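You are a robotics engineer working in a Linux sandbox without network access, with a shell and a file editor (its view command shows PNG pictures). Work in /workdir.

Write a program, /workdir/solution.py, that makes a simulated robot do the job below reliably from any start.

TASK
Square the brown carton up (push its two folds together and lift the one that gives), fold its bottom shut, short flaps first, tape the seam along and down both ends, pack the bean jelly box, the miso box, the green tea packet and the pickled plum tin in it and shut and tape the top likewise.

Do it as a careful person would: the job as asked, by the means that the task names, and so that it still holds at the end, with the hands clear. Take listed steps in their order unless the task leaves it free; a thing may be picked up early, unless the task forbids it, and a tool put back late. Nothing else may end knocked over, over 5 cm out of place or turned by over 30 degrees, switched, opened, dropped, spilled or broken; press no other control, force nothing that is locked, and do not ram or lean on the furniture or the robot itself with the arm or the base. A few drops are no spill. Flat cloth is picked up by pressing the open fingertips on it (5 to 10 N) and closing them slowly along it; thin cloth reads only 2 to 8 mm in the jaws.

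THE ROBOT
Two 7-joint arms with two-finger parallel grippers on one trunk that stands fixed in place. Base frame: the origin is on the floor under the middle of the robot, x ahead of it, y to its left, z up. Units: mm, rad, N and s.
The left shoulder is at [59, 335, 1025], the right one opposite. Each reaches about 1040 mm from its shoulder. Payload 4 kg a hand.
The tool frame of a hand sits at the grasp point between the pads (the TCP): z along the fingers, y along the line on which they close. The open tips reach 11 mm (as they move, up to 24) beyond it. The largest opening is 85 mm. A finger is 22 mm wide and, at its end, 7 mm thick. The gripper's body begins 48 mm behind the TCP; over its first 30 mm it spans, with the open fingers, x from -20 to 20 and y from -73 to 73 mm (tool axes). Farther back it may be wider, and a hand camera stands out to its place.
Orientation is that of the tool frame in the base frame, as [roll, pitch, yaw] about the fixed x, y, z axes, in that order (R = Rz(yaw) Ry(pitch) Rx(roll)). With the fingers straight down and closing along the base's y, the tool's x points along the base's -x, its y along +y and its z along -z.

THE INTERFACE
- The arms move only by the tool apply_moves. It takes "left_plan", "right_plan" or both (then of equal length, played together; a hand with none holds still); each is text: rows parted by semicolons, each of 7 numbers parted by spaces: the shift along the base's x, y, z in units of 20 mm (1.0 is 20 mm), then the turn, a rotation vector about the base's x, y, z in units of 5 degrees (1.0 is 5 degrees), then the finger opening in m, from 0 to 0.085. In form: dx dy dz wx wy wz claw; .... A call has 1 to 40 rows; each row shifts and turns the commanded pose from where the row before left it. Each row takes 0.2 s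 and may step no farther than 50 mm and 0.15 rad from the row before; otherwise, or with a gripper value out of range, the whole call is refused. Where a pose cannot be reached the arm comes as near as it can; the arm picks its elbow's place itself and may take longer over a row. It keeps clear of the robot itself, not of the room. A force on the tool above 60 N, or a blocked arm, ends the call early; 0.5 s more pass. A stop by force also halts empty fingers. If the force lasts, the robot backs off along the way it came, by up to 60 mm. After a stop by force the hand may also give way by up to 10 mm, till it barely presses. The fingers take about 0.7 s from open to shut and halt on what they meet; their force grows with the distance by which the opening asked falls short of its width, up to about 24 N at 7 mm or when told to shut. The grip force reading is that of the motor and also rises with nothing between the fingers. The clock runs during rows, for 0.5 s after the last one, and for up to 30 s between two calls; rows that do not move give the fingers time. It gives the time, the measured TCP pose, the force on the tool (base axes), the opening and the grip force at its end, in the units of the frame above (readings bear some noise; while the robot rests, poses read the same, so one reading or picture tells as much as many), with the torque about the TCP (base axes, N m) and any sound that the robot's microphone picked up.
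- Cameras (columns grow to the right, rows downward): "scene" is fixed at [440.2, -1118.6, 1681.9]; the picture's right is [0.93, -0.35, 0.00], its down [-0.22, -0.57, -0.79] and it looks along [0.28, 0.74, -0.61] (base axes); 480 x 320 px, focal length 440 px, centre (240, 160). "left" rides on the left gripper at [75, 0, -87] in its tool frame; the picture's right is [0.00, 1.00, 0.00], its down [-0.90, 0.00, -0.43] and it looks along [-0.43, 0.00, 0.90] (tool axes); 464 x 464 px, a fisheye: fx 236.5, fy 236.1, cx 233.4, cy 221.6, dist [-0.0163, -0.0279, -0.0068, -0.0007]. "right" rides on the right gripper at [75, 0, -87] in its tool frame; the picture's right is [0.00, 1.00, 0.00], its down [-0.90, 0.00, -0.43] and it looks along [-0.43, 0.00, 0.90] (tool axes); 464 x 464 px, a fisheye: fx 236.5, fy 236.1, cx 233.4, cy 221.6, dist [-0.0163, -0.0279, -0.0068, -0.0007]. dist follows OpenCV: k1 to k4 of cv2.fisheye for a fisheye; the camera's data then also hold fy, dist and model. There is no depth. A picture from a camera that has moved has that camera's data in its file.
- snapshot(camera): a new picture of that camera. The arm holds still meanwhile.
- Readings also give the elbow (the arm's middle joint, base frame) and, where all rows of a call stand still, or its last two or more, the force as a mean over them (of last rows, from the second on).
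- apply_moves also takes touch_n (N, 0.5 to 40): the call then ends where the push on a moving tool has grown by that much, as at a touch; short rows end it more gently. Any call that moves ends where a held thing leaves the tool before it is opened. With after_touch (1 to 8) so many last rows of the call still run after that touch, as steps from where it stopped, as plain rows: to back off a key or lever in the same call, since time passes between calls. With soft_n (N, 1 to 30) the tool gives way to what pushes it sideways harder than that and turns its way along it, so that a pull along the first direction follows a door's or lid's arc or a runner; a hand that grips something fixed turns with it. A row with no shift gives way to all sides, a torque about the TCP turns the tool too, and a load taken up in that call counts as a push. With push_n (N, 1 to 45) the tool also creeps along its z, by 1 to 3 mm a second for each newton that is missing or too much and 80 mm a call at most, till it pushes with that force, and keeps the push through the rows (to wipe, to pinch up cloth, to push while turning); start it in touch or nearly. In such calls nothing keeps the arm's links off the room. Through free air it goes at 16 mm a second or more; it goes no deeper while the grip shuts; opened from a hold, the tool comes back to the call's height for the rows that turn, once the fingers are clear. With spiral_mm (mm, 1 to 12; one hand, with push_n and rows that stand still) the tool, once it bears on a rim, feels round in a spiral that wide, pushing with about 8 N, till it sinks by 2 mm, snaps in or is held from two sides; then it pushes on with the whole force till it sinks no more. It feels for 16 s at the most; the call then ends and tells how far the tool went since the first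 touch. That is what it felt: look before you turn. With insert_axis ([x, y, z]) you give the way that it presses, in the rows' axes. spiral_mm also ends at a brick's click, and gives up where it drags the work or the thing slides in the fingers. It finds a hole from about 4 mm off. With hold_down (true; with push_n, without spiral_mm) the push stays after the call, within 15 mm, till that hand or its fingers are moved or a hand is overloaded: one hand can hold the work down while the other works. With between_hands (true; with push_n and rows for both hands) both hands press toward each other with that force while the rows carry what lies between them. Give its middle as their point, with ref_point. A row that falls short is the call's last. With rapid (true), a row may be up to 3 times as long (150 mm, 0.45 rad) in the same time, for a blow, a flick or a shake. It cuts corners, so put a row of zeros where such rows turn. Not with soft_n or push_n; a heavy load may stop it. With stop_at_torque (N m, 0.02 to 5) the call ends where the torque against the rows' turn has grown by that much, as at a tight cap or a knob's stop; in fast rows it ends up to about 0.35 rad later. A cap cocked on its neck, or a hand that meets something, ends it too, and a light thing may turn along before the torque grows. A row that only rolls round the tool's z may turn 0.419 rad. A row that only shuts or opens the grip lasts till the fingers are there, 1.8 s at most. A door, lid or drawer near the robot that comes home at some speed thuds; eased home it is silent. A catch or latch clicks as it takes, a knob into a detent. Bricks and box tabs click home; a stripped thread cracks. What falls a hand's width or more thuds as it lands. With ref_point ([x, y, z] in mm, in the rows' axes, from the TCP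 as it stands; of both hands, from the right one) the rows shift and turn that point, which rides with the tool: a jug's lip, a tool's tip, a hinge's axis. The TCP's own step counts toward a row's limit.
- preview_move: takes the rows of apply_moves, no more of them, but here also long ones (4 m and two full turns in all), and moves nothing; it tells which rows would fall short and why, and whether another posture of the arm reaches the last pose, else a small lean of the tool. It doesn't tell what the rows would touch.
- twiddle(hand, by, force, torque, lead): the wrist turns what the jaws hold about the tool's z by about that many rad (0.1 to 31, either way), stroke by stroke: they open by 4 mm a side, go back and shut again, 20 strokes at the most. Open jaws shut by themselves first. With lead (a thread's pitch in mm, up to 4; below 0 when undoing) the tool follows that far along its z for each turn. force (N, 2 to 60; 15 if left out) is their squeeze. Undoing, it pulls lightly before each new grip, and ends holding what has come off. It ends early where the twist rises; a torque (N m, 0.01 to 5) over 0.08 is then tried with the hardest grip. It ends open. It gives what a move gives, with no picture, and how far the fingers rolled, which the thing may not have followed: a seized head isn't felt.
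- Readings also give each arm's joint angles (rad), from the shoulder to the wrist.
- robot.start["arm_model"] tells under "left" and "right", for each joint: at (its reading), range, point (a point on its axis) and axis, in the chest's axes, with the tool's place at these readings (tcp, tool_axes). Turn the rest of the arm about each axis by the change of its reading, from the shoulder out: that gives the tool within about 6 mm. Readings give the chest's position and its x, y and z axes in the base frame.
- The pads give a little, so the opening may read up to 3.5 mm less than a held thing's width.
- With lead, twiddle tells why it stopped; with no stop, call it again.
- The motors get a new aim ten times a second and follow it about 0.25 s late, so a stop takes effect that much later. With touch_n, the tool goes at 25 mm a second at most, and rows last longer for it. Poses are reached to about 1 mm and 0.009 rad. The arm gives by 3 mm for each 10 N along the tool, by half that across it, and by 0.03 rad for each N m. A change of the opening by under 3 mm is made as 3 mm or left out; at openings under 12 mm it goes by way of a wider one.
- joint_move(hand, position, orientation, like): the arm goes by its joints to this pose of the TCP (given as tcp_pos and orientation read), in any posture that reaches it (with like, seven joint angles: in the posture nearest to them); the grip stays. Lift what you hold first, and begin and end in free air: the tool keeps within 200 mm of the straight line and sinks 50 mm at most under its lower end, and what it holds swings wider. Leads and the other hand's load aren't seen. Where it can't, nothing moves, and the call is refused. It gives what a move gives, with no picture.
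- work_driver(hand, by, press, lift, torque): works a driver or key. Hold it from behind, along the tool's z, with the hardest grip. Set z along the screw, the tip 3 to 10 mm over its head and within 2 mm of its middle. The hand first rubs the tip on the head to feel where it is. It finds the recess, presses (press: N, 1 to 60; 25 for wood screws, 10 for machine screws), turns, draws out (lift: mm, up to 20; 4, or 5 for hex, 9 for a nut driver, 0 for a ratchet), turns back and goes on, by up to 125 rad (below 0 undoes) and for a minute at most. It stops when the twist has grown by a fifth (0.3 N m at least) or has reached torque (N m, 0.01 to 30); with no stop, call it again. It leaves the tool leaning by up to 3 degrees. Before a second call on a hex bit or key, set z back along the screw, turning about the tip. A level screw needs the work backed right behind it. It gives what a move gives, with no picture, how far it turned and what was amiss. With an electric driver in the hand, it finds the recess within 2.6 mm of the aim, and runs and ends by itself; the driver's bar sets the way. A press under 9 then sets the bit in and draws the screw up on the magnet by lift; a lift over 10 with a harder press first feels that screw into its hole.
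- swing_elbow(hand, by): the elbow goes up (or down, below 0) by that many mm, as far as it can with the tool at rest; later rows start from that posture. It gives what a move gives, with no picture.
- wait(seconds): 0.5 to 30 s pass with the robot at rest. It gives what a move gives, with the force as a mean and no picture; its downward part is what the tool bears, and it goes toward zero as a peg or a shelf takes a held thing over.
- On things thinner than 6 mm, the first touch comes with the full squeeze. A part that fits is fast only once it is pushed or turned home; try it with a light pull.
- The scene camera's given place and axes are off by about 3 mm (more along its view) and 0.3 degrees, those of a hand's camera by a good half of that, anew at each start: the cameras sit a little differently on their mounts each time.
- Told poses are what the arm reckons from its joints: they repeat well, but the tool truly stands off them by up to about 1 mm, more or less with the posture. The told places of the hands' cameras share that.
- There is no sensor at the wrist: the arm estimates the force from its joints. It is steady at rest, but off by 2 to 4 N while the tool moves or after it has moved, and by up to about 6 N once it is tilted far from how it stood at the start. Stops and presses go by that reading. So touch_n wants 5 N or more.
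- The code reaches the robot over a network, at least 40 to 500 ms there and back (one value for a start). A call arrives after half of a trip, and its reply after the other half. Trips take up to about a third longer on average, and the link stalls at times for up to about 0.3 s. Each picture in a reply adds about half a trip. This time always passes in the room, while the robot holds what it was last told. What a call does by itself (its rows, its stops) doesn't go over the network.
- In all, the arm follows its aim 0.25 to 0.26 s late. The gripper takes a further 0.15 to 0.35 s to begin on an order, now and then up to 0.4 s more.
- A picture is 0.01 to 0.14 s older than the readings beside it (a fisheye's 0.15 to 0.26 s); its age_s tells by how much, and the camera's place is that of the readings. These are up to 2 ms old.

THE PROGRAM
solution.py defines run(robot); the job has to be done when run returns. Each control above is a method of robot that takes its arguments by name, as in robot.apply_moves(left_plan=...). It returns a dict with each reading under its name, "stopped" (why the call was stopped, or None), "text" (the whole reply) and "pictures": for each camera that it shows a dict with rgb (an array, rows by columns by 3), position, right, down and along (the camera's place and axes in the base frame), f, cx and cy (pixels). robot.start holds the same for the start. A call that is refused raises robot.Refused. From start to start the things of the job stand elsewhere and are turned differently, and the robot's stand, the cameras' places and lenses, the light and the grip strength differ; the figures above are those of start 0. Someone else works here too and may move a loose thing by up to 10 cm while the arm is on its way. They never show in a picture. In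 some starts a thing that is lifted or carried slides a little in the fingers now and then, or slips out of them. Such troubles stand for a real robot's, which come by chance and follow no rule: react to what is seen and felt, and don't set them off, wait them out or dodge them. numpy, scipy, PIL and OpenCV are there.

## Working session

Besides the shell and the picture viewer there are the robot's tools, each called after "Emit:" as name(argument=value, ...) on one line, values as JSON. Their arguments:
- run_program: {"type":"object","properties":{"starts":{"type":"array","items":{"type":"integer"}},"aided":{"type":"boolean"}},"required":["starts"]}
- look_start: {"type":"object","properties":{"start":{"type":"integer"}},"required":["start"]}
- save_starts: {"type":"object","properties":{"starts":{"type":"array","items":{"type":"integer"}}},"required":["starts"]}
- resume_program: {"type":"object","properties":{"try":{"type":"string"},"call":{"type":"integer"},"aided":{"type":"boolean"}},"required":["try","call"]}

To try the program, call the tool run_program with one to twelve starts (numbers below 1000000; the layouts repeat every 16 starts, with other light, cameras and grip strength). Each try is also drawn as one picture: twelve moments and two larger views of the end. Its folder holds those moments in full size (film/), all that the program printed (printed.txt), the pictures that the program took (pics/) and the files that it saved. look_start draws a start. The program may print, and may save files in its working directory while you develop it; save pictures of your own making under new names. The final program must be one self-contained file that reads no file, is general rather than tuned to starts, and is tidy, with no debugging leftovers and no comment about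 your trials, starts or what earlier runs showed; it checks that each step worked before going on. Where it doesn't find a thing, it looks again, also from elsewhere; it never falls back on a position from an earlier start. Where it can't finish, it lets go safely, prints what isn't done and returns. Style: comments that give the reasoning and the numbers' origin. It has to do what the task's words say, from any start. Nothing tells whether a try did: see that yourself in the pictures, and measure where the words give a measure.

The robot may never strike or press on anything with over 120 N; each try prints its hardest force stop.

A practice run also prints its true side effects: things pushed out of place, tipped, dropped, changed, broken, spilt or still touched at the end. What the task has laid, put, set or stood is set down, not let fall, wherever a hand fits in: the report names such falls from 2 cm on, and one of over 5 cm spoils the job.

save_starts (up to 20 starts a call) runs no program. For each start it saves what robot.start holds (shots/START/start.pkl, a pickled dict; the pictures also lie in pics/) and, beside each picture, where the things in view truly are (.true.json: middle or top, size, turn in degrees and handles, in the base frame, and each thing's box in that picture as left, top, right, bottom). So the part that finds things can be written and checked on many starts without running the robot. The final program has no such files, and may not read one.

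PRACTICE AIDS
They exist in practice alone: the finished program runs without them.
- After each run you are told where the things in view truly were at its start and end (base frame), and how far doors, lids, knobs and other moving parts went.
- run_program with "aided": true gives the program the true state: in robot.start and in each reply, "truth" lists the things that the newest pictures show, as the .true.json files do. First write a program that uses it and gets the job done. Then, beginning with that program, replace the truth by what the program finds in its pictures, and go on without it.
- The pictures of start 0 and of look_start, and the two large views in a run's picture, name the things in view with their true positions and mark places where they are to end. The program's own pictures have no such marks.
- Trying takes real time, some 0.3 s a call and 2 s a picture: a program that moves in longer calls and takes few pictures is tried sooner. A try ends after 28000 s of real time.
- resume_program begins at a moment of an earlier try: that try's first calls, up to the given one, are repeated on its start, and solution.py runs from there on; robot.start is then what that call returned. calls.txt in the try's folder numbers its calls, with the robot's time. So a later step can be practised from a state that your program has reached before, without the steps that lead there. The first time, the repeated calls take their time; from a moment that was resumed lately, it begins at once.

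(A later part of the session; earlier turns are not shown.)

```bash
cd /workdir && cat src/70_plans.py
```

```text
# ---------------------------------------------------------------------------------------
# The ways of doing each step. around(carton) gives all the blocks with the carton like that.
# ---------------------------------------------------------------------------------------

CAMERA = np.array([75.0, 0.0, -87.0])


def plan_look(bot, hand, target, solids, gap, near=(380, 480), azimuth=None, lean=(20, 55), seed=0):
    """A pose from which the hand's camera sees a point, by default from the hand's own side.

    The fingers hide the lower half of the picture, so they, not the lens, point at the target.
    """
    plan = Plan(250, seed)
    if azimuth is None:
        home = bearing(bot.arms[hand].shoulder - target)
        azimuth = sorted((home, home - SIDE[hand] * 70))
    tool, away = aim(plan.some(*azimuth), plan.some(*lean), plan.some(-180, 180)), plan.some(*near)
    plan.add("look", solids, **{hand: Pose(target - tool[..., 2] * col(away) - tool @ CAMERA, tool, gap)})
    return plan


def plan_slide(hand, carton, goal, around):
    """Two open tips push the flat carton's far edge till it lies at goal."""
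    plan, gap = Plan(200), 80
    along, _, far = carton.axes.T
    tool = turn(along, plan.some(-5, 30)) @ frame(-Z, along * col(plan.any(-1, 1)))
    edge = level(carton.centre + far * (HIGH / 2 + FLAP), 0)
    pose = touch(edge, tool, gap, -far)
    pose = pose + Z * col(TABLE + 1.5 + touch(0 * Z, tool, gap, -Z).place[:, 2] - pose.place[:, 2])
    end = pose.carried(goal.axes @ carton.axes.T, carton.centre, goal.centre)
    plan.add("start", around(carton), **{hand: pose + far * 15 + Z * 110})
    plan.add("down", around(carton), **{hand: pose + far * 15})
    plan.add("push", around(carton), **{hand: pose})
    plan.add("push", around(goal), **{hand: end})
    plan.add("leave", around(goal), **{hand: end + far * 12})
    plan.add("leave", around(goal), **{hand: end + far * 12 + Z * 130})
    return plan


def plan_squaring(carton, slide, around):
    """The left hand backs the left fold, the right hand pushes the right fold and lifts it.

    Flat, the right fold's hinge lies 5.4 mm above the left one's, and this is the push's only
    lever: so the left tips bear as low as they can, and a right tip's edge just above that hinge.
    The creases spring back by 50 degrees, so the carton is taken past square to its limit of 135.
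    Meanwhile it slides to the right by slide mm, as it then leans out over the left fold.
    """
    plan, gap = Plan(500), 36
    along, _, far = carton.axes.T
    rising = lambda skew: Z * sind(skew) - along * cosd(skew)
    floor = lambda skew: carton.wall(0)[0] - along * np.interp(skew, (25, 75), (0, slide))

    def state(skew, least=0):
        return carton.but(skew=skew, centre=floor(max(skew, least)) + rising(skew) * WIDE / 2)

    tilt = {h: plan.some(-58, 58) for h in HANDS}
    spot = {h: far * col(plan.some(-32, 32)) for h in HANDS}
    left = turn(along, tilt["left"]) @ frame(-Z, along) @ turn(Z, plan.any(0, 90, 180, 270))
    finger, later = plan.any(-1, 1), plan.some(20, 45)
    right = turn(along, tilt["right"]) @ frame(-Z, -along * col(finger))
    plan.cost = {h: np.abs(tilt[h]) / 250 + norm(spot[h]) / 300 for h in HANDS}

    def stop(skew, press=0):
        tool = turn(far, -(7 + (later - 7) * np.interp(skew, (40, 60), (0, 1)))) @ left
        pose = touch(floor(skew) + along * LONG / 2 + spot["left"], tool, 0, -along)
        rise = TABLE + (0.3 if skew < 30 else 2) + touch(0 * Z, tool, 0, -Z).place[:, 2] - pose.place[:, 2]
        face = (CARD - rise * cosd(skew)) / sind(skew) if skew > 50 else 0
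        return (pose + Z * col(rise) + along * col(face)).pressing(-along * press)

    def lift(skew, press=0, least=0):
        # From 45 degrees on, the outer finger slips down the wall till the inner one bears on the top.
        tool = turn(far, np.interp(skew, (40, 45, 90, 135), (15, 45, 45, 22.5))) @ right
        point = floor(max(skew, least)) - along * LONG / 2 + spot["right"]
        if skew <= 40:
            point, into = point + rising(skew) * WIDE + Z * 1.2, along
        else:
            into = along * sind(skew) + Z * cosd(skew)
            point = point + rising(skew) * (WIDE - np.interp(skew, (45, 90, 135), (10, 22.3, 18.2))) - into * CARD
        way = along if skew < 80 and not least else -rising(skew)
        return touch(point, tool, gap, into, finger).pressing(way * press)

    flat = around(carton)
    plan.add("start", flat, left=stop(2) + along * 10 + Z * 110, right=lift(2) - along * 10 + Z * 110)
    plan.add("down", flat, left=stop(2) + along * 10 + Z * 8, right=lift(2) - along * 10 + Z * 8)
    plan.add("low", flat, left=stop(2) + along * 10, right=lift(2) - along * 10)
    plan.add("squeeze", flat, left=stop(2, 14), right=lift(2, 14))
    for stage, steps in (("crack", ((4, 14), (6, 14), (9, 14), (12, 14), (16, 13), (20, 12), (25, 10))),
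                         ("raise", ((32, 8), (40, 6), (45, 3), (52, 2), (60, 2), (68, 2), (76, 2)))):
        for skew, press in steps:
            plan.add(stage, around(state(skew)), left=stop(skew, press), right=lift(skew, press))
    for skew, press in ((84, 3), (91, 6), (97, 8)):
        plan.add("raise", around(state(skew)), left=stop(skew), right=lift(skew, press))
    # Pressed down by its corner, the carton stays put without the left hand.
    away = stop(97).back(60) + along * 25 + Z * 30
    plan.add("let go", around(state(97)), left=away)
    plan.add("let go", around(state(97)), left=away + Z * 130)
    for skew, press in ((105, 6), (115, 6), (125, 6), (135, 6)):
        plan.add("beyond", around(state(skew)), right=lift(skew, press))
    plan.add("beyond", around(state(135)), right=lift(135).pressing(-rising(135) * 6 + rising(225) * 16))
    for skew in (135, 125, 115, 105, 95, 86):
        plan.add("beyond", around(state(skew)), right=lift(skew, 4, 75))
    plan.result = state(85)
    plan.add("leave", around(plan.result), right=lift(86, 0, 75).back(45))
    plan.add("leave", around(plan.result), right=lift(86, 0, 75).back(90) + Z * 50)
    return plan


def plan_quarter_turn(carton, axis, sense, driver, yaw, spot, around):
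    """Both hands take the carton by two opposite walls and turn it by 90 degrees about axis.

    axis points to the left hand's wall. The driver's two open tips turn the carton; the other
    hand is just a pivot with one corner of its shut tips, so it may come from wherever it can.
    The carton is also turned about the upright by yaw, and set down at spot.
    """
    plan, gap = Plan(500), 60
    half = (LONG if abs(axis @ carton.axes[:, 0]) > 0.7 else WIDE) / 2 + CARD
    spin = lambda t: turn(Z, yaw * t) @ turn(axis, 90 * sense * t)
    plan.result = carton.turned(spin(1), spot).resting()
    states = [carton.turned(spin(t), carton.centre + (plan.result.centre - carton.centre) * t).resting()
              for t in np.linspace(0, 1, 10)]
    states = [state.but(centre=state.centre + Z * 28) for state in states]

    out, slant, begin = axis * SIDE[driver], plan.some(30, 62), plan.some(-85, -5)
    radial = apply(turn(axis, sense * begin), Z)
    tool = frame(-out * col(cosd(slant)) - radial * col(sind(slant)), np.cross(out, radial) * col(plan.any(-1, 1)))
    drive = touch(carton.centre + out * half, tool, gap, -out)
    off, follow = plan.some(-65, 65), plan.some(0, 1)
    pivot_tool = aim(bearing(-out) + off + yaw * (1 - follow) / 2, plan.some(30, 80), plan.some(-180, 180))
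    plan.cost = {driver: np.abs(slant - 45) / 200, OTHER[driver]: np.abs(off) / 400}

    def hands(state, t, press=0, clear=0, lift=0):
        now = turn(Z, yaw * t) @ out
        pivot = touch(state.centre - now * half, turn(Z, yaw * t * follow) @ pivot_tool, 0, now)
        return {driver: (drive.carried(spin(t), carton.centre, state.centre) + now * clear + Z * lift).pressing(-now * press),
                OTHER[driver]: (pivot - now * clear + Z * lift).pressing(now * press)}

    plan.add("start", around(carton), **hands(carton, 0, clear=70, lift=70))
    plan.add("near", around(carton), **hands(carton, 0, clear=22))
    plan.add("take", around(carton), **hands(carton, 0, press=7))
    for state, t in zip(states, np.linspace(0, 1, 10)):
        plan.add("turn", around(state), **hands(state, t, press=7))
    plan.add("set", around(plan.result), **{h: p.pressing(p.press - Z * 3) for h, p in hands(plan.result, 1, 7).items()})
    plan.add("set", around(plan.result), **hands(plan.result, 1, clear=12))
    plan.add("leave", around(plan.result), **hands(plan.result, 1, clear=70, lift=90))
    return plan


def plan_drag(hand, carton, goal, wall, around):
    """One hand pinches the upright flap of a wall and draws the standing carton to goal."""
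    plan, gap = Plan(200), 30
    crease, _, out = carton.flap(wall)
    edge, lean = np.cross(Z, out), plan.some(-50, 50)
    shift = plan.some(-0.5, 0.5) * carton.wall(wall)[2]
    tool = turn(out, lean) @ frame(-Z, out * col(plan.any(-1, 1)))
    pose = Pose(crease + Z * (FLAP - 14) + out * CARD / 2 + edge * col(shift), tool, gap)
    plan.cost = {hand: np.abs(lean) / 250 + np.abs(shift) / 400}
    plan.add("start", around(carton), **{hand: pose.back(50) + Z * 45})
    plan.add("near", around(carton), **{hand: pose})
    yaw = wrap(bearing(goal.axes[:, 0]) - bearing(carton.axes[:, 0]))
    for t in np.linspace(0, 1, 7):
        state = carton.turned(turn(Z, yaw * t), carton.centre + (goal.centre - carton.centre) * t)
        now = pose.carried(turn(Z, yaw * t), carton.centre, state.centre)
        plan.add("drag", around(state), **{hand: now.pressing(Z * 3)})
    plan.add("set", around(goal), **{hand: now})
    plan.add("leave", around(goal), **{hand: now.back(50) + Z * 65})
    plan.result = goal
    return plan


def plan_short_flaps(carton, holder, wall, around):
    """Both short flaps go down at once, so that the pushes cancel; then the holder spans both.

    Let go, a flap springs back by 74 degrees and would jam the long flaps. Shut, the two
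    flaps' tips are 68 mm apart, so the open fingers (85 mm) rest on one each.
    """
    plan, helper, other_wall = Plan(600), OTHER[holder], (wall + 2) % 4
    across, out = carton.axes[:, 1], carton.wall(wall)[1]
    mine, theirs = plan.some(12, 36), plan.some(-5, 28)
    sideways, pitch, finger = plan.some(-8, 24), plan.some(-22, 25), plan.any(-1, 1)
    upright = turn(np.cross(Z, across), sideways * SIDE[holder]) @ frame(-Z, out * col(finger))
    helper_tool = aim(bearing(-out) + plan.some(-70, 70), plan.some(15, 65), plan.some(-180, 180))
    radius, grasp = plan.some(40, 55), LONG / 2 - 42.5
    plan.cost = {holder: np.maximum(-pitch, 0) / 150 + np.abs(sideways) / 300, helper: (55 - radius) / 150}

    def hands(angle, helper_angle, gap=0):
        state = carton.folded(wall, angle).folded(other_wall, helper_angle)
        tool = turn(np.cross(Z, out), pitch * np.interp(angle, (30, 90), (1, 0))) @ upright
        # A hand that leans over the flap meets its edge first: it then aims for a point near that edge.
        point, into = state.on_flap(wall, grasp - 3.6 * (angle > 70), across * col(mine * SIDE[holder]))
        hold = touch(point, tool, 0, into)
        if angle >= 90:
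            point = state.on_flap(wall, grasp - TIP_THICK / 2, across * col(mine * SIDE[holder]))[0]
            hold = touch(point, tool, gap, -Z, finger)
        point, into = state.on_flap(other_wall, radius, across * col(theirs * SIDE[helper]))
        return around(state), {holder: hold, helper: touch(point, helper_tool, 0, into)}

    solids, poses = hands(0, 0)
    clear = {holder: out, helper: -out}
    plan.add("start", solids, **{h: p + clear[h] * 35 + Z * 75 for h, p in poses.items()})
    plan.add("near", solids, **{h: p + clear[h] * 15 for h, p in poses.items()})
    for angle in (0, 12, 25, 38, 51, 64, 77, 90):
        solids, poses = hands(angle, angle)
        plan.add("fold", solids, **{h: p.pressing(-Z * 2 * angle / 90) for h, p in poses.items()})
    # The helper's flap dips, so that the holder's free finger passes over its edge.
    for gap in (0, 14, 28, 42, 56, 70, 85):
        solids, poses = hands(91, 101, gap)
        plan.add("span", solids, **{h: p.pressing(-Z * 2) for h, p in poses.items()})
    plan.result = carton.folded([1, 3], 91)
    poses = hands(91, 91, 85)[1]
    plan.add("leave", around(plan.result), **{helper: poses[helper] + Z * 8})
    plan.add("leave", around(plan.result), **{helper: poses[helper].back(90) + Z * 70})
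    return plan


HOLD = 15.0     # aimed this far below the top, a hand presses with about 20 N; the four flaps push back with 14


def plan_long_flap(hand, carton, around):
    """A hand folds the long flap on its side and presses it down.

    The left hand will then spread its fingers aslant over the seam to hold both flaps, near the
    end where the tape arrives last: so it keeps their line level and 35 degrees or more off the seam.
    """
    plan, wall = Plan(500), 2 if hand == "left" else 0
    along, across, _ = carton.axes.T
    out = across * SIDE[hand]
    if hand == "left":
        off, finger = plan.some(35, 62), plan.any(-1, 1)
        tool, shift = aim(bearing(out) + off, plan.some(28, 66), 90 - 90 * finger), plan.some(-32, -10)
    else:
        off = plan.some(-62, 62)
        tool, shift = aim(bearing(out) + off, plan.some(25, 66), plan.some(-180, 180)), plan.some(-25, 60)
    plan.cost = {hand: np.abs(off) / 400}

    def push(angle):
        point, into = carton.folded(wall, angle).on_flap(wall, 54, along * col(shift))
        return touch(point, tool, 0, into)

    plan.add("start", around(carton), **{hand: push(0) + out * 45 + Z * 50})
    plan.add("near", around(carton), **{hand: push(0) + out * 15})
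    for angle in (0, 15, 30, 45, 60, 75, 90):
        plan.result = carton.folded(wall, angle)
        plan.add("fold", around(plan.result), **{hand: push(angle).pressing(-Z * np.interp(angle, (45, 90), (0, 4)))})
    plan.add("press", around(plan.result), **{hand: push(90).pressing(-Z * HOLD)})
    shut = around(carton.folded([0, 2], 90))
    if hand == "left":
        # The finger that is farther from the seam stays where it is, the other one goes over.
        point = push(90).place + apply(tool, vec(0, -finger * TIP_THICK / 2, tip_reach(0)))
        spread = lambda gap: Pose(point - apply(tool, vec(0, -finger * (gap + TIP_THICK) / 2, tip_reach(gap))), tool, gap)
        for gap in (0, 15, 30, 45, 62):
            plan.add("spread", shut, left=spread(gap))
        plan.add("hold", shut, left=spread(62).pressing(-Z * HOLD))
    else:
        plan.add("leave", shut, right=push(90) + Z * 20)
        plan.add("leave", shut, right=push(90).back(110) + Z * 70)
    return plan


def gun_grip(slant):
    """The tool's place and axes in the gun's frame, the fingers slant degrees off the handle.

    The pads resist only 0.28 N m about their closing line, so they hold the handle near the roll.
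    """
    return np.array([-48.0, HANDLE_Y, 0.0]), frame(vec(cosd(slant), 0, -sind(slant)), -Y)


def plan_gun(gun, grip, solids, gap=50):
    """Down to the gun as it lies and up with it; or, backward, putting it down."""
    plan = Plan(1)
    pose = Pose(gun.centre + gun.axes @ grip[0], gun.axes @ grip[1], gap)
    plan.add("start", solids, right=pose.back(30) + Z * 150)
    plan.add("near", solids, right=pose.back(30) + Z * 15)
    plan.add("on", solids, right=pose)
    plan.add("up", solids, right=pose + Z * 25)
    plan.add("up", solids, right=pose + Z * 170)
    return plan


TAB = 48.0      # how far the tape runs down each end


def plan_tape(carton, grip, holding, solids):
    """The roller goes up the far end, along the seam and down the near end, where the blade cuts.

    The handle leans toward the way of travel. On the near end it must lean by 45 degrees or more
    to keep roll and blade off the card; set upright again, the blade swings through the tape.
    The left hand, holding, keeps both flaps down till 80 mm of tape do so; then it makes way
    and presses beside the seam, which keeps the carton from sliding.
    """
    plan = Plan(160)
    plan.busy = ("left",)
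    far, end = carton.axes[:, 0], LONG / 2 + CARD
    top = carton.centre + Z * (HIGH / 2 + CARD)
    first, middle, last = plan.some(-25, 2), plan.some(0, 30), plan.some(49, 56)
    plan.cost = {"right": np.abs(first + 12) / 200}

    point, into = carton.on_flap(2, plan.some(14, 24), far * col(plan.some(-45, 45)))
    brace = touch(point, turn(Z, plan.some(-40, 8)) @ holding.tool, 0, into)

    def add(stage, point, normal, lean, press=0.0, off=0.0, **left):
        nose = -Z * col(cosd(lean)) + far * col(sind(lean))
        side = far * col(cosd(lean)) + Z * col(sind(lean))
        axes = np.stack([nose, side, np.cross(nose, side)], -1)
        out = Z * cosd(normal) + far * sind(normal)
        place = top + point + out * (ROLLER_RADIUS + off) + axes @ (grip[0] - ROLLER)
        plan.add(stage, solids, right=Pose(place, axes @ grip[1], 0, -out * press), **left)

    add("start", far * end + Z * 40, 90, first, off=45, left=holding.pressing(-Z * HOLD))
    add("near", far * end - Z * TAB, 90, first, off=22)
    add("stick", far * end - Z * TAB, 90, first, 12)
    add("on", far * end - Z * 6, 90, first, 12)
    for normal in (68, 45, 22, 0):
        add("on", far * (end - 2) - Z, normal, first, 8 + normal / 25)
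    add("on", far * 28, 0, middle, 8)
    plan.add("make way", solids, left=holding + Z * 16)
    plan.add("make way", solids, left=brace + Z * 16)
    plan.add("brace", solids, left=brace.pressing(-Z * HOLD))
    add("along", -far * 60, 0, last, 8)
    for normal in (0, -22, -45, -68):
        add("along" if normal == 0 else "off", -far * (end - 2) - Z, normal, last, 8 - normal / 25)
    add("off", -far * end - Z * 6, -90, last, 12)
    add("off", -far * end - Z * TAB, -90, last, 12)
    add("cut", -far * end - Z * TAB, -90, last, off=3)
    add("cut", -far * end - Z * (TAB + 22), -90, last, off=14)
    add("cut", -far * end - Z * (TAB + 24), -90, last * 0 + 24, 4, off=10)
    add("leave", -far * end - Z * (TAB + 20), -90, last * 0 + 26, off=45)
    add("leave", -far * end + Z * 20, -90, last * 0 + 26, off=60)
    plan.add("let go", solids, left=brace + Z * 25)
    plan.add("let go", solids, left=brace.back(70) + Z * 70)
    return plan


# Two stacks, one in each half of the carton: the hand fits in only along the carton's middle line.
# Both stay under the short flaps (88 mm above the floor), and the lower one leaves room for a flap to dip.
PACKING = (("miso box", -1), ("green tea packet", 1), ("bean jelly box", -1), ("pickled plum tin", 1))


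def plan_pack(hand, name, thing, carton, foot, solids_at_tray, solids):
    """A hand takes a thing by its long sides and stands it in the carton with the middle of its foot at foot."""
    plan, size = Plan(400), np.array(GOODS[name], float)
    along, across, _ = carton.axes.T
    gap = size[1] + 18
    lean = plan.some(0, 32) * plan.any(0, 1, 1)
    # In the thing's frame: the hand leans along its length, the camera on the upper side.
    tool = aim(180, lean)
    tips = vec(plan.some(-10, 10) * ("tin" not in name), 0, size[2] / 2 - min(22, size[2] - 11))
    local = Pose(tips - tool[..., 2] * tip_reach(size[1]), tool, gap)
    yaw = bearing(thing.axes[:, 0]) + (plan.some(-180, 180) if "tin" in name else plan.any(0, 180))
    take = local.carried(turn(Z, yaw), 0 * Z, thing.centre)
    final = bearing(along) + plan.any(0, 180) + plan.some(-6, 6)
    centre = foot + Z * size[2] / 2
    put = local.carried(turn(Z, final), 0 * Z, centre)
    plan.cost = {hand: lean / 200 + np.abs(tips[:, 0]) / 100 + np.abs(wrap(final - bearing(along), 180)) / 60}

    over = carton.centre[2] + HIGH / 2 + FLAP + size[2] / 2 + 22
    start, end = level(thing.centre, over), level(centre, over)
    swing = wrap(final - yaw) + 360 * plan.any(0, 0, 0, -1, 1)
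    swing = np.where(np.abs(swing) > 250, wrap(swing), swing)
    tilt = turn(np.cross(Z, heading(plan.some(0, 360))), plan.some(0, 16))  # aloft it may tilt, for reach
    plan.add("start", solids_at_tray, **{hand: take + Z * 110})
    plan.add("near", solids_at_tray, **{hand: take})
    plan.add("lift", solids_at_tray, **{hand: take + Z * 45})
    for t in np.linspace(0, 1, 5):
        aloft = local.carried(tilt @ turn(Z, yaw + swing * t), 0 * Z, start + (end - start) * t)
        plan.add("carry", solids, **{hand: aloft.opened(size[1])})
    plan.add("in", solids, **{hand: put.opened(size[1]) + Z * (over - centre[2] - 55)})
    plan.add("in", solids, **{hand: put.opened(size[1]) + Z * 12})
    plan.add("down", solids, **{hand: put.opened(size[1] + 9)})
    plan.add("leave", solids, **{hand: put.opened(size[1] + 9) + Z * (over - centre[2] - 55)})
    plan.add("leave", solids, **{hand: aloft.opened(size[1] + 9)})
    plan.result = goods(name, centre, bearing(along))
    return plan
```

```bash
cd /workdir && cat src/80_job.py; cat dev/build.py dev/mock.py
```

```text
# ---------------------------------------------------------------------------------------
# The job
# ---------------------------------------------------------------------------------------

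class Job:
    def __init__(self, robot):
        self.bot = Bot(robot)
        self.room = self.carton = self.gun = self.tray = self.spot = self.seam = None
        self.goods, self.packed = {}, {}

    def around(self, carton=None, without=()):
        """Everything that can be bumped into. Things that are to stay untouched count 4 mm larger."""
        things = {"gun": self.gun, "tray": self.tray, **self.goods}
        carton = carton or self.carton
        inside = [thing.turned(carton.axes, carton.centre + carton.axes @ thing.centre).solids() for thing in self.packed.values()]
        return np.vstack([self.room.table, self.room.rest, carton.solids(), *inside]
                         + [thing.solids(4) for name, thing in things.items() if name not in without])

    def prepare(self, what, plans, moved, without=()):
        """Plans a step and goes to its start; there it looks again, as things may have been moved meanwhile."""
        for _ in range(4):
            plan = best_plan(self.bot, what, plans())
            self.bot.begin(plan, self.around(without=without))
            if not moved():
                return plan
        raise Trouble("things kept moving before I could %s" % what)

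    def stand_back(self, hand, without=()):
        """Takes a hand out of the other one's way, to where it sees the carton."""
        solids = self.around(without=without)
        looks = (plan_look(self.bot, hand, self.carton.centre, solids, self.bot.told[hand].gap, seed=k) for k in range(3))
        self.bot.begin(best_plan(self.bot, "stand back", looks), solids)

    def choose_spot(self):
        """Where the standing carton is worked on, and which way its seam runs.

        It has to stand on the table, clear of tray and gun, within both arms' reach; and the right
        wrist's straight way of 510 mm while taping has to stay in the ring that the wrist can reach.
        """
        room, arms = self.room, self.bot.arms
        depth, left, seam = (a.ravel() for a in np.meshgrid(np.arange(80, 260, 10), np.arange(-1300, -200, 10), np.arange(-40, 21, 4)))
        centre = room.corner + room.deep * col(depth) + room.leftward * col(left)
        far, across = heading(seam), heading(seam + 90)
        outline = centre[:, None] + np.stack([far * a * LONG / 2 + across * b * WIDE / 2
                                              for a in (-1, 0, 1) for b in (-1, 0, 1)], 1)
        wrist = [centre + far * a - across * 268 + Z * z - arms["right"].shoulder
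                 for a, z in ((200, 450), (-200, 480), (-360, 290))]
        span = {h: norm(level(centre - arms[h].shoulder)) for h in HANDS}
        scores = np.array([(room.depth(outline).min(1) + 5) / 15, (distance(outline, self.tray.solids()).min(1) - 15) / 35,
                           (distance(outline + Z * 30, self.gun.solids()).min(1) - 30) / 50,
                           (REACH[1] - norm(wrist[0])) / 40, (np.minimum(norm(wrist[1]), norm(wrist[2])) - REACH[0]) / 70])
        merit = np.minimum(scores.min(0), 1) - np.maximum(span["left"], span["right"] - 80) / 300 - np.abs(seam + 15) / 150
        self.spot, self.seam = centre[merit.argmax()], float(seam[merit.argmax()])

    def bring_within_reach(self):
        """Where both hands can't get at the flat carton's folds, it is slid toward the table's edge."""
        far = self.carton.axes[:, 2]
        for shift, yaw in ((0, 0), (50, 0), (90, 0), (90, 12), (90, -12), (130, 0), (130, 12), (130, -12)):
            goal = self.carton.turned(turn(Z, yaw), self.carton.centre - far * shift)
            if shift and self.room.depth(goal.centre) < 70:
                continue
            try:
                best_plan(self.bot, "square the carton", self.squarings(goal), PASSABLE + 0.2)
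            except Trouble:
                continue
            if shift:
                hand = min(HANDS, key=lambda h: norm(self.bot.arms[h].shoulder - self.carton.centre))
                self.stand_back(OTHER[hand])
                plan = self.prepare("slide the carton", lambda: [plan_slide(hand, self.carton, goal, self.around)], self.see_carton)
                self.bot.play(plan, "down")
                self.bot.play(plan, "push", step=8)
                self.bot.play(plan, "leave")
                self.carton = goal
                self.see_carton()
            return
        raise Trouble("both hands can't get at the carton's folds")

    def squarings(self, carton):
        # Leaning over at 135 degrees, the left wall must pass above the tray and what is on it.
        fold = carton.wall(0)[0] + carton.axes[:, 0] * LONG / 2
        free = distance(fold + carton.axes[:, 2] * col(np.linspace(-127, 127, 9)), self.tray.solids()).min()
        return (plan_squaring(carton, slide, self.around) for slide in np.clip(np.array([75, 120, 45]) - free, 0, 110))

    def square(self):
        bot = self.bot
        for higher in (0, 1.5, -1.5):
            plan = self.prepare("square the carton", lambda: self.squarings(self.carton), self.see_carton)
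            bot.play(plan, "down")
            bot.play(plan, "low", step=4)
            # Heights count to a millimetre here, so the arms' own small misses are made up for.
            shift = {h: Z * (bot.told[h].place[2] - bot.place(h)[2]) for h in HANDS}
            shift["right"] = shift["right"] + Z * higher
            bot.play(plan, "squeeze", shift=shift, step=3)
            flat = norm(bot.place("left") - bot.place("right"))
            bot.play(plan, "crack", shift=shift, step=3)
            # Opened by 25 degrees, the folds are 8 mm nearer to each other.
            if flat - norm(bot.place("left") - bot.place("right")) > 4:
                break
            bot.go({h: way[::-1] for h, way in plan.poses("start", "down", "low", "squeeze", "crack").items()}, step=8)
        else:
            raise Trouble("the carton's fold did not give")
        bot.play(plan, "raise", step=7, angle=0.06)
        bot.play(plan, "let go", step=25)
        bot.play(plan, "beyond", step=8)
        bot.play(plan, "leave")
        self.carton = plan.result
        self.see_carton()
        if abs(self.carton.skew - 90) > 14:
            raise Trouble("the carton did not stay square")

    def quarter_turn(self, index, end=None):
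        """Turns the carton about one of its axes (by index), so that its end (+1 or -1), if given, comes up."""
        def plans():
            carton = self.carton
            axis = carton.axes[:, index] * np.sign(carton.axes[:, index] @ heading(self.room.yaw / 2 + 90))
            senses = [s for s in (1, -1) if end is None or (turn(axis, 90 * s) @ carton.axes[:, 2])[2] * end > 0]
            drivers = sorted(HANDS, key=lambda h: norm(self.bot.arms[h].shoulder - carton.centre))
            wanted = wrap(self.seam + 90 - bearing(axis))
            for yaw, spot in ((np.clip(wanted, -25, 25), self.spot), (0, carton.centre)):
                for driver, sense in itertools.product(drivers, senses):
                    yield plan_quarter_turn(carton, axis, sense, driver, yaw, spot, self.around)

        plan = self.prepare("turn the carton", plans, self.see_carton)
        self.bot.play(plan, "near")
        self.bot.play(plan, "take", step=5)
        self.bot.play(plan, "turn", step=12, angle=0.07)
        self.bot.play(plan, "set", step=5)
        self.bot.play(plan, "leave")
        self.carton = plan.result
        self.see_carton()

    def put_in_place(self):
        """Draws the standing carton to the spot, its seam the right way."""
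        def plans():
            for yaw in sorted((self.seam, self.seam + 180), key=lambda a: abs(wrap(a - bearing(self.carton.axes[:, 0])))):
                spin = turn(Z, yaw - bearing(self.carton.axes[:, 0]))
                goal = self.carton.turned(spin, level(self.spot, self.carton.centre[2]))
                for wall in sorted(range(4), key=lambda i: norm(self.carton.wall(i)[0] - self.bot.arms[hand].shoulder) + 100 * (i % 2)):
                    yield plan_drag(hand, self.carton, goal, wall, self.around)

        for _ in range(3):
            self.carton = self.carton.facing(self.seam)
            if norm(level(self.carton.centre - self.spot)) < 14 and abs(bearing(self.carton.axes[:, 0]) - self.seam) < 5:
                return
            hand = min(HANDS, key=lambda h: norm(self.bot.arms[h].shoulder - self.spot))
            self.stand_back(OTHER[hand])
            plan = self.prepare("move the carton", plans, self.see_carton)
            self.bot.play(plan, "near", step=12)
            self.bot.grip(**{hand: 0})
            self.bot.play(plan, "drag", "set", gap=0, step=12, angle=0.07)
            self.bot.grip(**{hand: 30})
            self.bot.play(plan, "leave")
            self.carton = plan.result
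            self.see_carton()
        raise Trouble("the carton would not go to its place")

    def shut(self):
        """Folds the upper flaps, short ones first, and leaves the left hand holding them."""
        bot = self.bot
        holders = sorted(HANDS, key=lambda h: norm(bot.arms[h].shoulder - self.carton.centre))
        plan = self.prepare("fold the short flaps", lambda: (plan_short_flaps(self.carton, holder, wall, self.around)
                                                            for holder in holders for wall in (1, 3)), self.see_carton)
        holder = max(HANDS, key=lambda h: plan.ways[h][-1].gap)
        bot.play(plan, "near")
        bot.play(plan, "fold", step=7)
        bot.play(plan, "span", step=5)
        bot.play(plan, "leave", step=12)
        self.carton = plan.result
        folds = {}
        for hand in (OTHER[holder], holder):
            if hand == holder:
                bot.go({hand: [bot.told[hand] + Z * 30, bot.told[hand].back(60) + Z * 60]})
            folds[hand] = best_plan(bot, "fold a long flap", [plan_long_flap(hand, self.carton, self.around)])
            bot.begin(folds[hand], self.around())
            bot.play(folds[hand], "near")
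            bot.play(folds[hand], "fold", "press", step=7)
            self.carton = folds[hand].result
        bot.play(folds["left"], "spread", "hold", step=5)
        bot.play(folds["right"], "leave")
        self.holding = folds["left"].poses("spread")["left"][-1]

    def take_gun(self):
        bot = self.bot
        grips = [gun_grip(slant) for slant in (60, 50, 70)]

        def tapings():
            for grip in grips:
                self.hold_gun(grip)
                plan = plan_tape(self.carton, grip, self.holding, self.around(without=["gun"]))
                plan.result = grip
                yield plan

        grip = best_plan(bot, "tape the seam", tapings()).result
        self.hold_gun(None)
        plan = self.prepare("take the tape gun", lambda: [plan_gun(self.gun, grip, self.around())], self.see_gun)
        bot.play(plan, "near")
        bot.play(plan, "on", step=8)
        bot.grip(right=0)
        self.hold_gun(grip)
        bot.carrying.add("right")
        bot.play(plan, "up", gap=0, step=10)
        self.see_grip()

    def hold_gun(self, grip):
        """Notes how the right hand holds the gun (the tool's place and axes in the gun's frame), or that it doesn't."""
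        self.grip = grip
        self.bot.arms["right"].load = (np.zeros((0, 5)) if grip is None
                                       else np.hstack([(GUN_BALLS[:, :3] - grip[0]) @ grip[1], GUN_BALLS[:, 3:]]))

    def tape(self):
        bot, solids = self.bot, self.around(without=["gun"])
        plan = self.prepare("tape the seam", lambda: [plan_tape(self.carton, self.grip, self.holding, solids)],
                            self.see_grip, ["gun"])
        bot.play(plan, "near")
        bot.play(plan, "stick", "on", step=6, angle=0.05)
        bot.play(plan, "make way", step=12)
        bot.play(plan, "brace", step=6)
        bot.play(plan, "along", "off", step=7, angle=0.05)
        bot.play(plan, "cut", step=4, angle=0.05)
        bot.play(plan, "leave", step=10)
        bot.play(plan, "let go")

    def put_gun_back(self):
        bot = self.bot
        self.see_grip()
        self.stand_back("left", ["gun"])
        grip, solids = self.grip, self.around(without=["gun"])
        self.hold_gun(None)
        plan = best_plan(bot, "put the tape gun back", [plan_gun(self.gun, grip, solids, 0)])
        self.hold_gun(grip)
        bot.begin(plan, solids)
        lying = plan.poses("on")["right"][0]
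        bot.go({"right": [lying + Z * 15]})
        bot.go({"right": [lying + Z * -2]}, step=3)
        bot.carrying.clear()
        self.hold_gun(None)
        bot.grip(right=50)
        bot.go({"right": [p.opened(50) for p in plan.poses("start", "near")["right"][::-1]]})

    def pack(self, name, half):
        bot = self.bot
        hands = sorted(HANDS, key=lambda h: norm(bot.arms[h].shoulder - self.goods[name].centre))

        def plans():
            carton = self.carton
            below = [t.centre[2] + GOODS[n][2] / 2 for n, t in self.packed.items() if t.centre[0] * half > 0]
            foot = carton.centre + carton.axes[:, 0] * half * 46 + Z * max(below, default=SUNK - HIGH / 2)
            yield plan_pack(hands[0], name, self.goods[name], carton, foot, self.around(without=["tray"]), self.around(without=[name]))

        hand = hands[0]
        self.stand_back(OTHER[hand])
        plan = self.prepare("pack the " + name, plans, lambda: self.see_goods(name) | self.see_carton())
        bot.play(plan, "near", step=12)
        bot.grip(**{hand: 0})
        bot.carrying.add(hand)
        bot.play(plan, "lift", "carry", gap=0, step=18)
        bot.play(plan, "in", gap=0, step=10)
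        bot.play(plan, "down", gap=0, step=3)
        bot.carrying.clear()
        bot.grip(**{hand: GOODS[name][1] + 9})
        bot.play(plan, "leave", step=15)
        del self.goods[name]
        self.packed[name] = plan.result.turned(self.carton.axes.T, (plan.result.centre - self.carton.centre) @ self.carton.axes)

    def steps(self):
        seal = lambda end: [("shut the " + end, self.shut), ("take the tape gun", self.take_gun),
                            ("tape the " + end, self.tape), ("put the tape gun back", self.put_gun_back)]
        return ([("find the things", self.survey), ("choose where to work", self.choose_spot),
                 ("bring the carton within reach", self.bring_within_reach), ("square the carton", self.square),
                 ("stand the carton bottom up", lambda: self.quarter_turn(0, -1)), ("put it in place", self.put_in_place)]
                + seal("bottom")
                + [("turn the carton on its end", lambda: self.quarter_turn(1)),
                   ("turn the carton upright", lambda: self.quarter_turn(1, -1)), ("put it in place", self.put_in_place)]
                + [("pack the " + name, lambda name=name, half=half: self.pack(name, half)) for name, half in PACKING]
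                + [("put it in place", self.put_in_place)] + seal("top"))
import sys,glob,base64,argparse,pickle,py_compile
def source(): return ''.join(open(f).read() for f in sorted(glob.glob('/workdir/src/*.py')))
def dev(last=99,truth=True,resume='',film=(),verbose=True,mock=False,extra=''):
    return source()+'\nLAST=%d; TRUTH=%r; RESUME=%r; FILM=%r; VERBOSE=%r; MOCK=%r; LOG=[]\n'%(last,truth,resume,tuple(film),verbose,mock)+open('/workdir/dev/overlay.py').read()+extra
if __name__=='__main__':
    a=argparse.ArgumentParser(); a.add_argument('--final',action='store_true'); a.add_argument('--last',type=int,default=99); a.add_argument('--see',action='store_true'); a.add_argument('--resume',nargs=2); a.add_argument('--film',default=''); a.add_argument('--extra'); a=a.parse_args()
    r=''
    if a.resume:
        d=glob.glob('/workdir/runs/%03d_*'%int(a.resume[0]))[0]; raw=open(d+'/state%02d.pkl'%int(a.resume[1]),'rb').read(); r=base64.b64encode(raw).decode(); print(d.split('/')[-1],'call',pickle.loads(raw)[1]['_n'])
    open('/workdir/solution.py','w').write(source() if a.final else dev(a.last,not a.see,r,a.film.split(','),extra=open(a.extra).read() if a.extra else ''))
    py_compile.compile('/workdir/solution.py',doraise=True)
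import sys,json,pickle,glob,re,time,os; sys.path.insert(0,'/workdir/dev'); os.environ['OMP_NUM_THREADS']=os.environ['OPENBLAS_NUM_THREADS']='1'
import numpy as np, build
from scipy.spatial.transform import Rotation as Rot
def make(i,last=99,noise=0,seed=0):
    G={}; exec(compile(build.dev(last,verbose=False,mock=True),'sol','exec'),G); st=pickle.load(open(f'/workdir/shots/{i}/start.pkl','rb')); rng=np.random.default_rng(seed)
    class R:
        class Refused(Exception): pass
        def __init__(s):
            s.start=st; s.arm={h:G['Arm'](st,h) for h in G['HANDS']}; s.q={h:np.array(st[h+'_joint angles']) for h in s.arm}; s.g={h:85 for h in s.arm}; s.t=0
            s.cmd={h:(np.array(st[h+'_tcp_pos']),Rot.from_euler('xyz',st[h+'_orientation']).as_matrix()) for h in s.arm}
        def out(s):
            o=dict(text='',stopped=None,clock=s.t)
            for h in s.arm: o.update({h+'_tcp_pos':s.cmd[h][0],h+'_orientation':Rot.from_matrix(s.cmd[h][1]).as_euler('xyz'),h+'_finger_gap':s.g[h],h+'_force':[0,0,0],h+'_joint angles':s.q[h],h+'_finger_force':0})
            return o
        def apply_moves(s,**k):
            for h in s.arm:
                if h+'_plan' in k:
                    rows=np.array([[float(x) for x in r.split()] for r in k[h+'_plan'].split(';')])
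                    for r in rows:
                        s.cmd[h]=(s.cmd[h][0]+r[:3]*20,Rot.from_rotvec(np.radians(r[3:6]*5)).as_matrix()@s.cmd[h][1]); s.g[h]=r[6]*1000
                        s.q[h]=s.arm[h].track(s.q[h][None],*s.cmd[h],2)[0][0]
            s.t+=len(rows)*.2+.8; return s.out()
        def joint_move(s,hand,position,orientation,like):
            s.q[hand]=np.array(like); s.cmd[hand]=(np.array(position),Rot.from_euler('xyz',orientation).as_matrix()); s.t+=3.3; return s.out()
    J=G['Job']; L=json.load(open(f'/workdir/dev/layouts/{i}.json')); T=L['T']
    def survey(s):
        s.room=G['Room'](np.array(L['room'][0]),L['room'][1]); tt=G['true_thing']
        s.gun=tt('gun',T['red tape gun']); s.tray=tt('tray',T['green tray']); s.goods={n:tt(n,T[n]) for n in G['GOODS']}
        s.carton=G['truth_carton'](T,None); s.carton.flaps=np.nan_to_num(s.carton.flaps)
    J.survey=survey
    for n in dir(J):
        if n.startswith(('see_','check_')): setattr(J,n,lambda s,*a,**k:False)
    return G,R()
def one(a):
    i,last=a; G,r=make(i,last); t=time.time(); G['run'](r); open(f'/workdir/tmp/mock{i}.txt','w').write('\n'.join(G['LOG'])+'\n'); L=G['LOG']
    sc=[];k=None
    for l in L:
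        if l.startswith('=='): k=l.split()[1]
        if l.startswith(' plan'):
            v=[float(x) for x in re.findall(r' (\d\.\d\d)',l)]
            if max(v)<.65: sc.append('%s:%s=%.2f'%(k,l.split()[1],max(v)))
    return '%2d %s %s | %s | %s (%.0fs)'%(i,next((l.strip() for l in L if 'spot' in l),''),' '.join(sc),' '.join(l for l in L[-2:-1] if 'FAIL' in l)[:260],L[-1][:900],time.time()-t)
if __name__=='__main__':
    from multiprocessing import Pool
    ids=[int(x) for x in sys.argv[1].split(',')] if sys.argv[1]!='all' else range(16); last=int(sys.argv[2]) if len(sys.argv)>2 else 99
    for s in Pool(2).imap(one,[(i,last) for i in ids]): print(s,flush=True)
```

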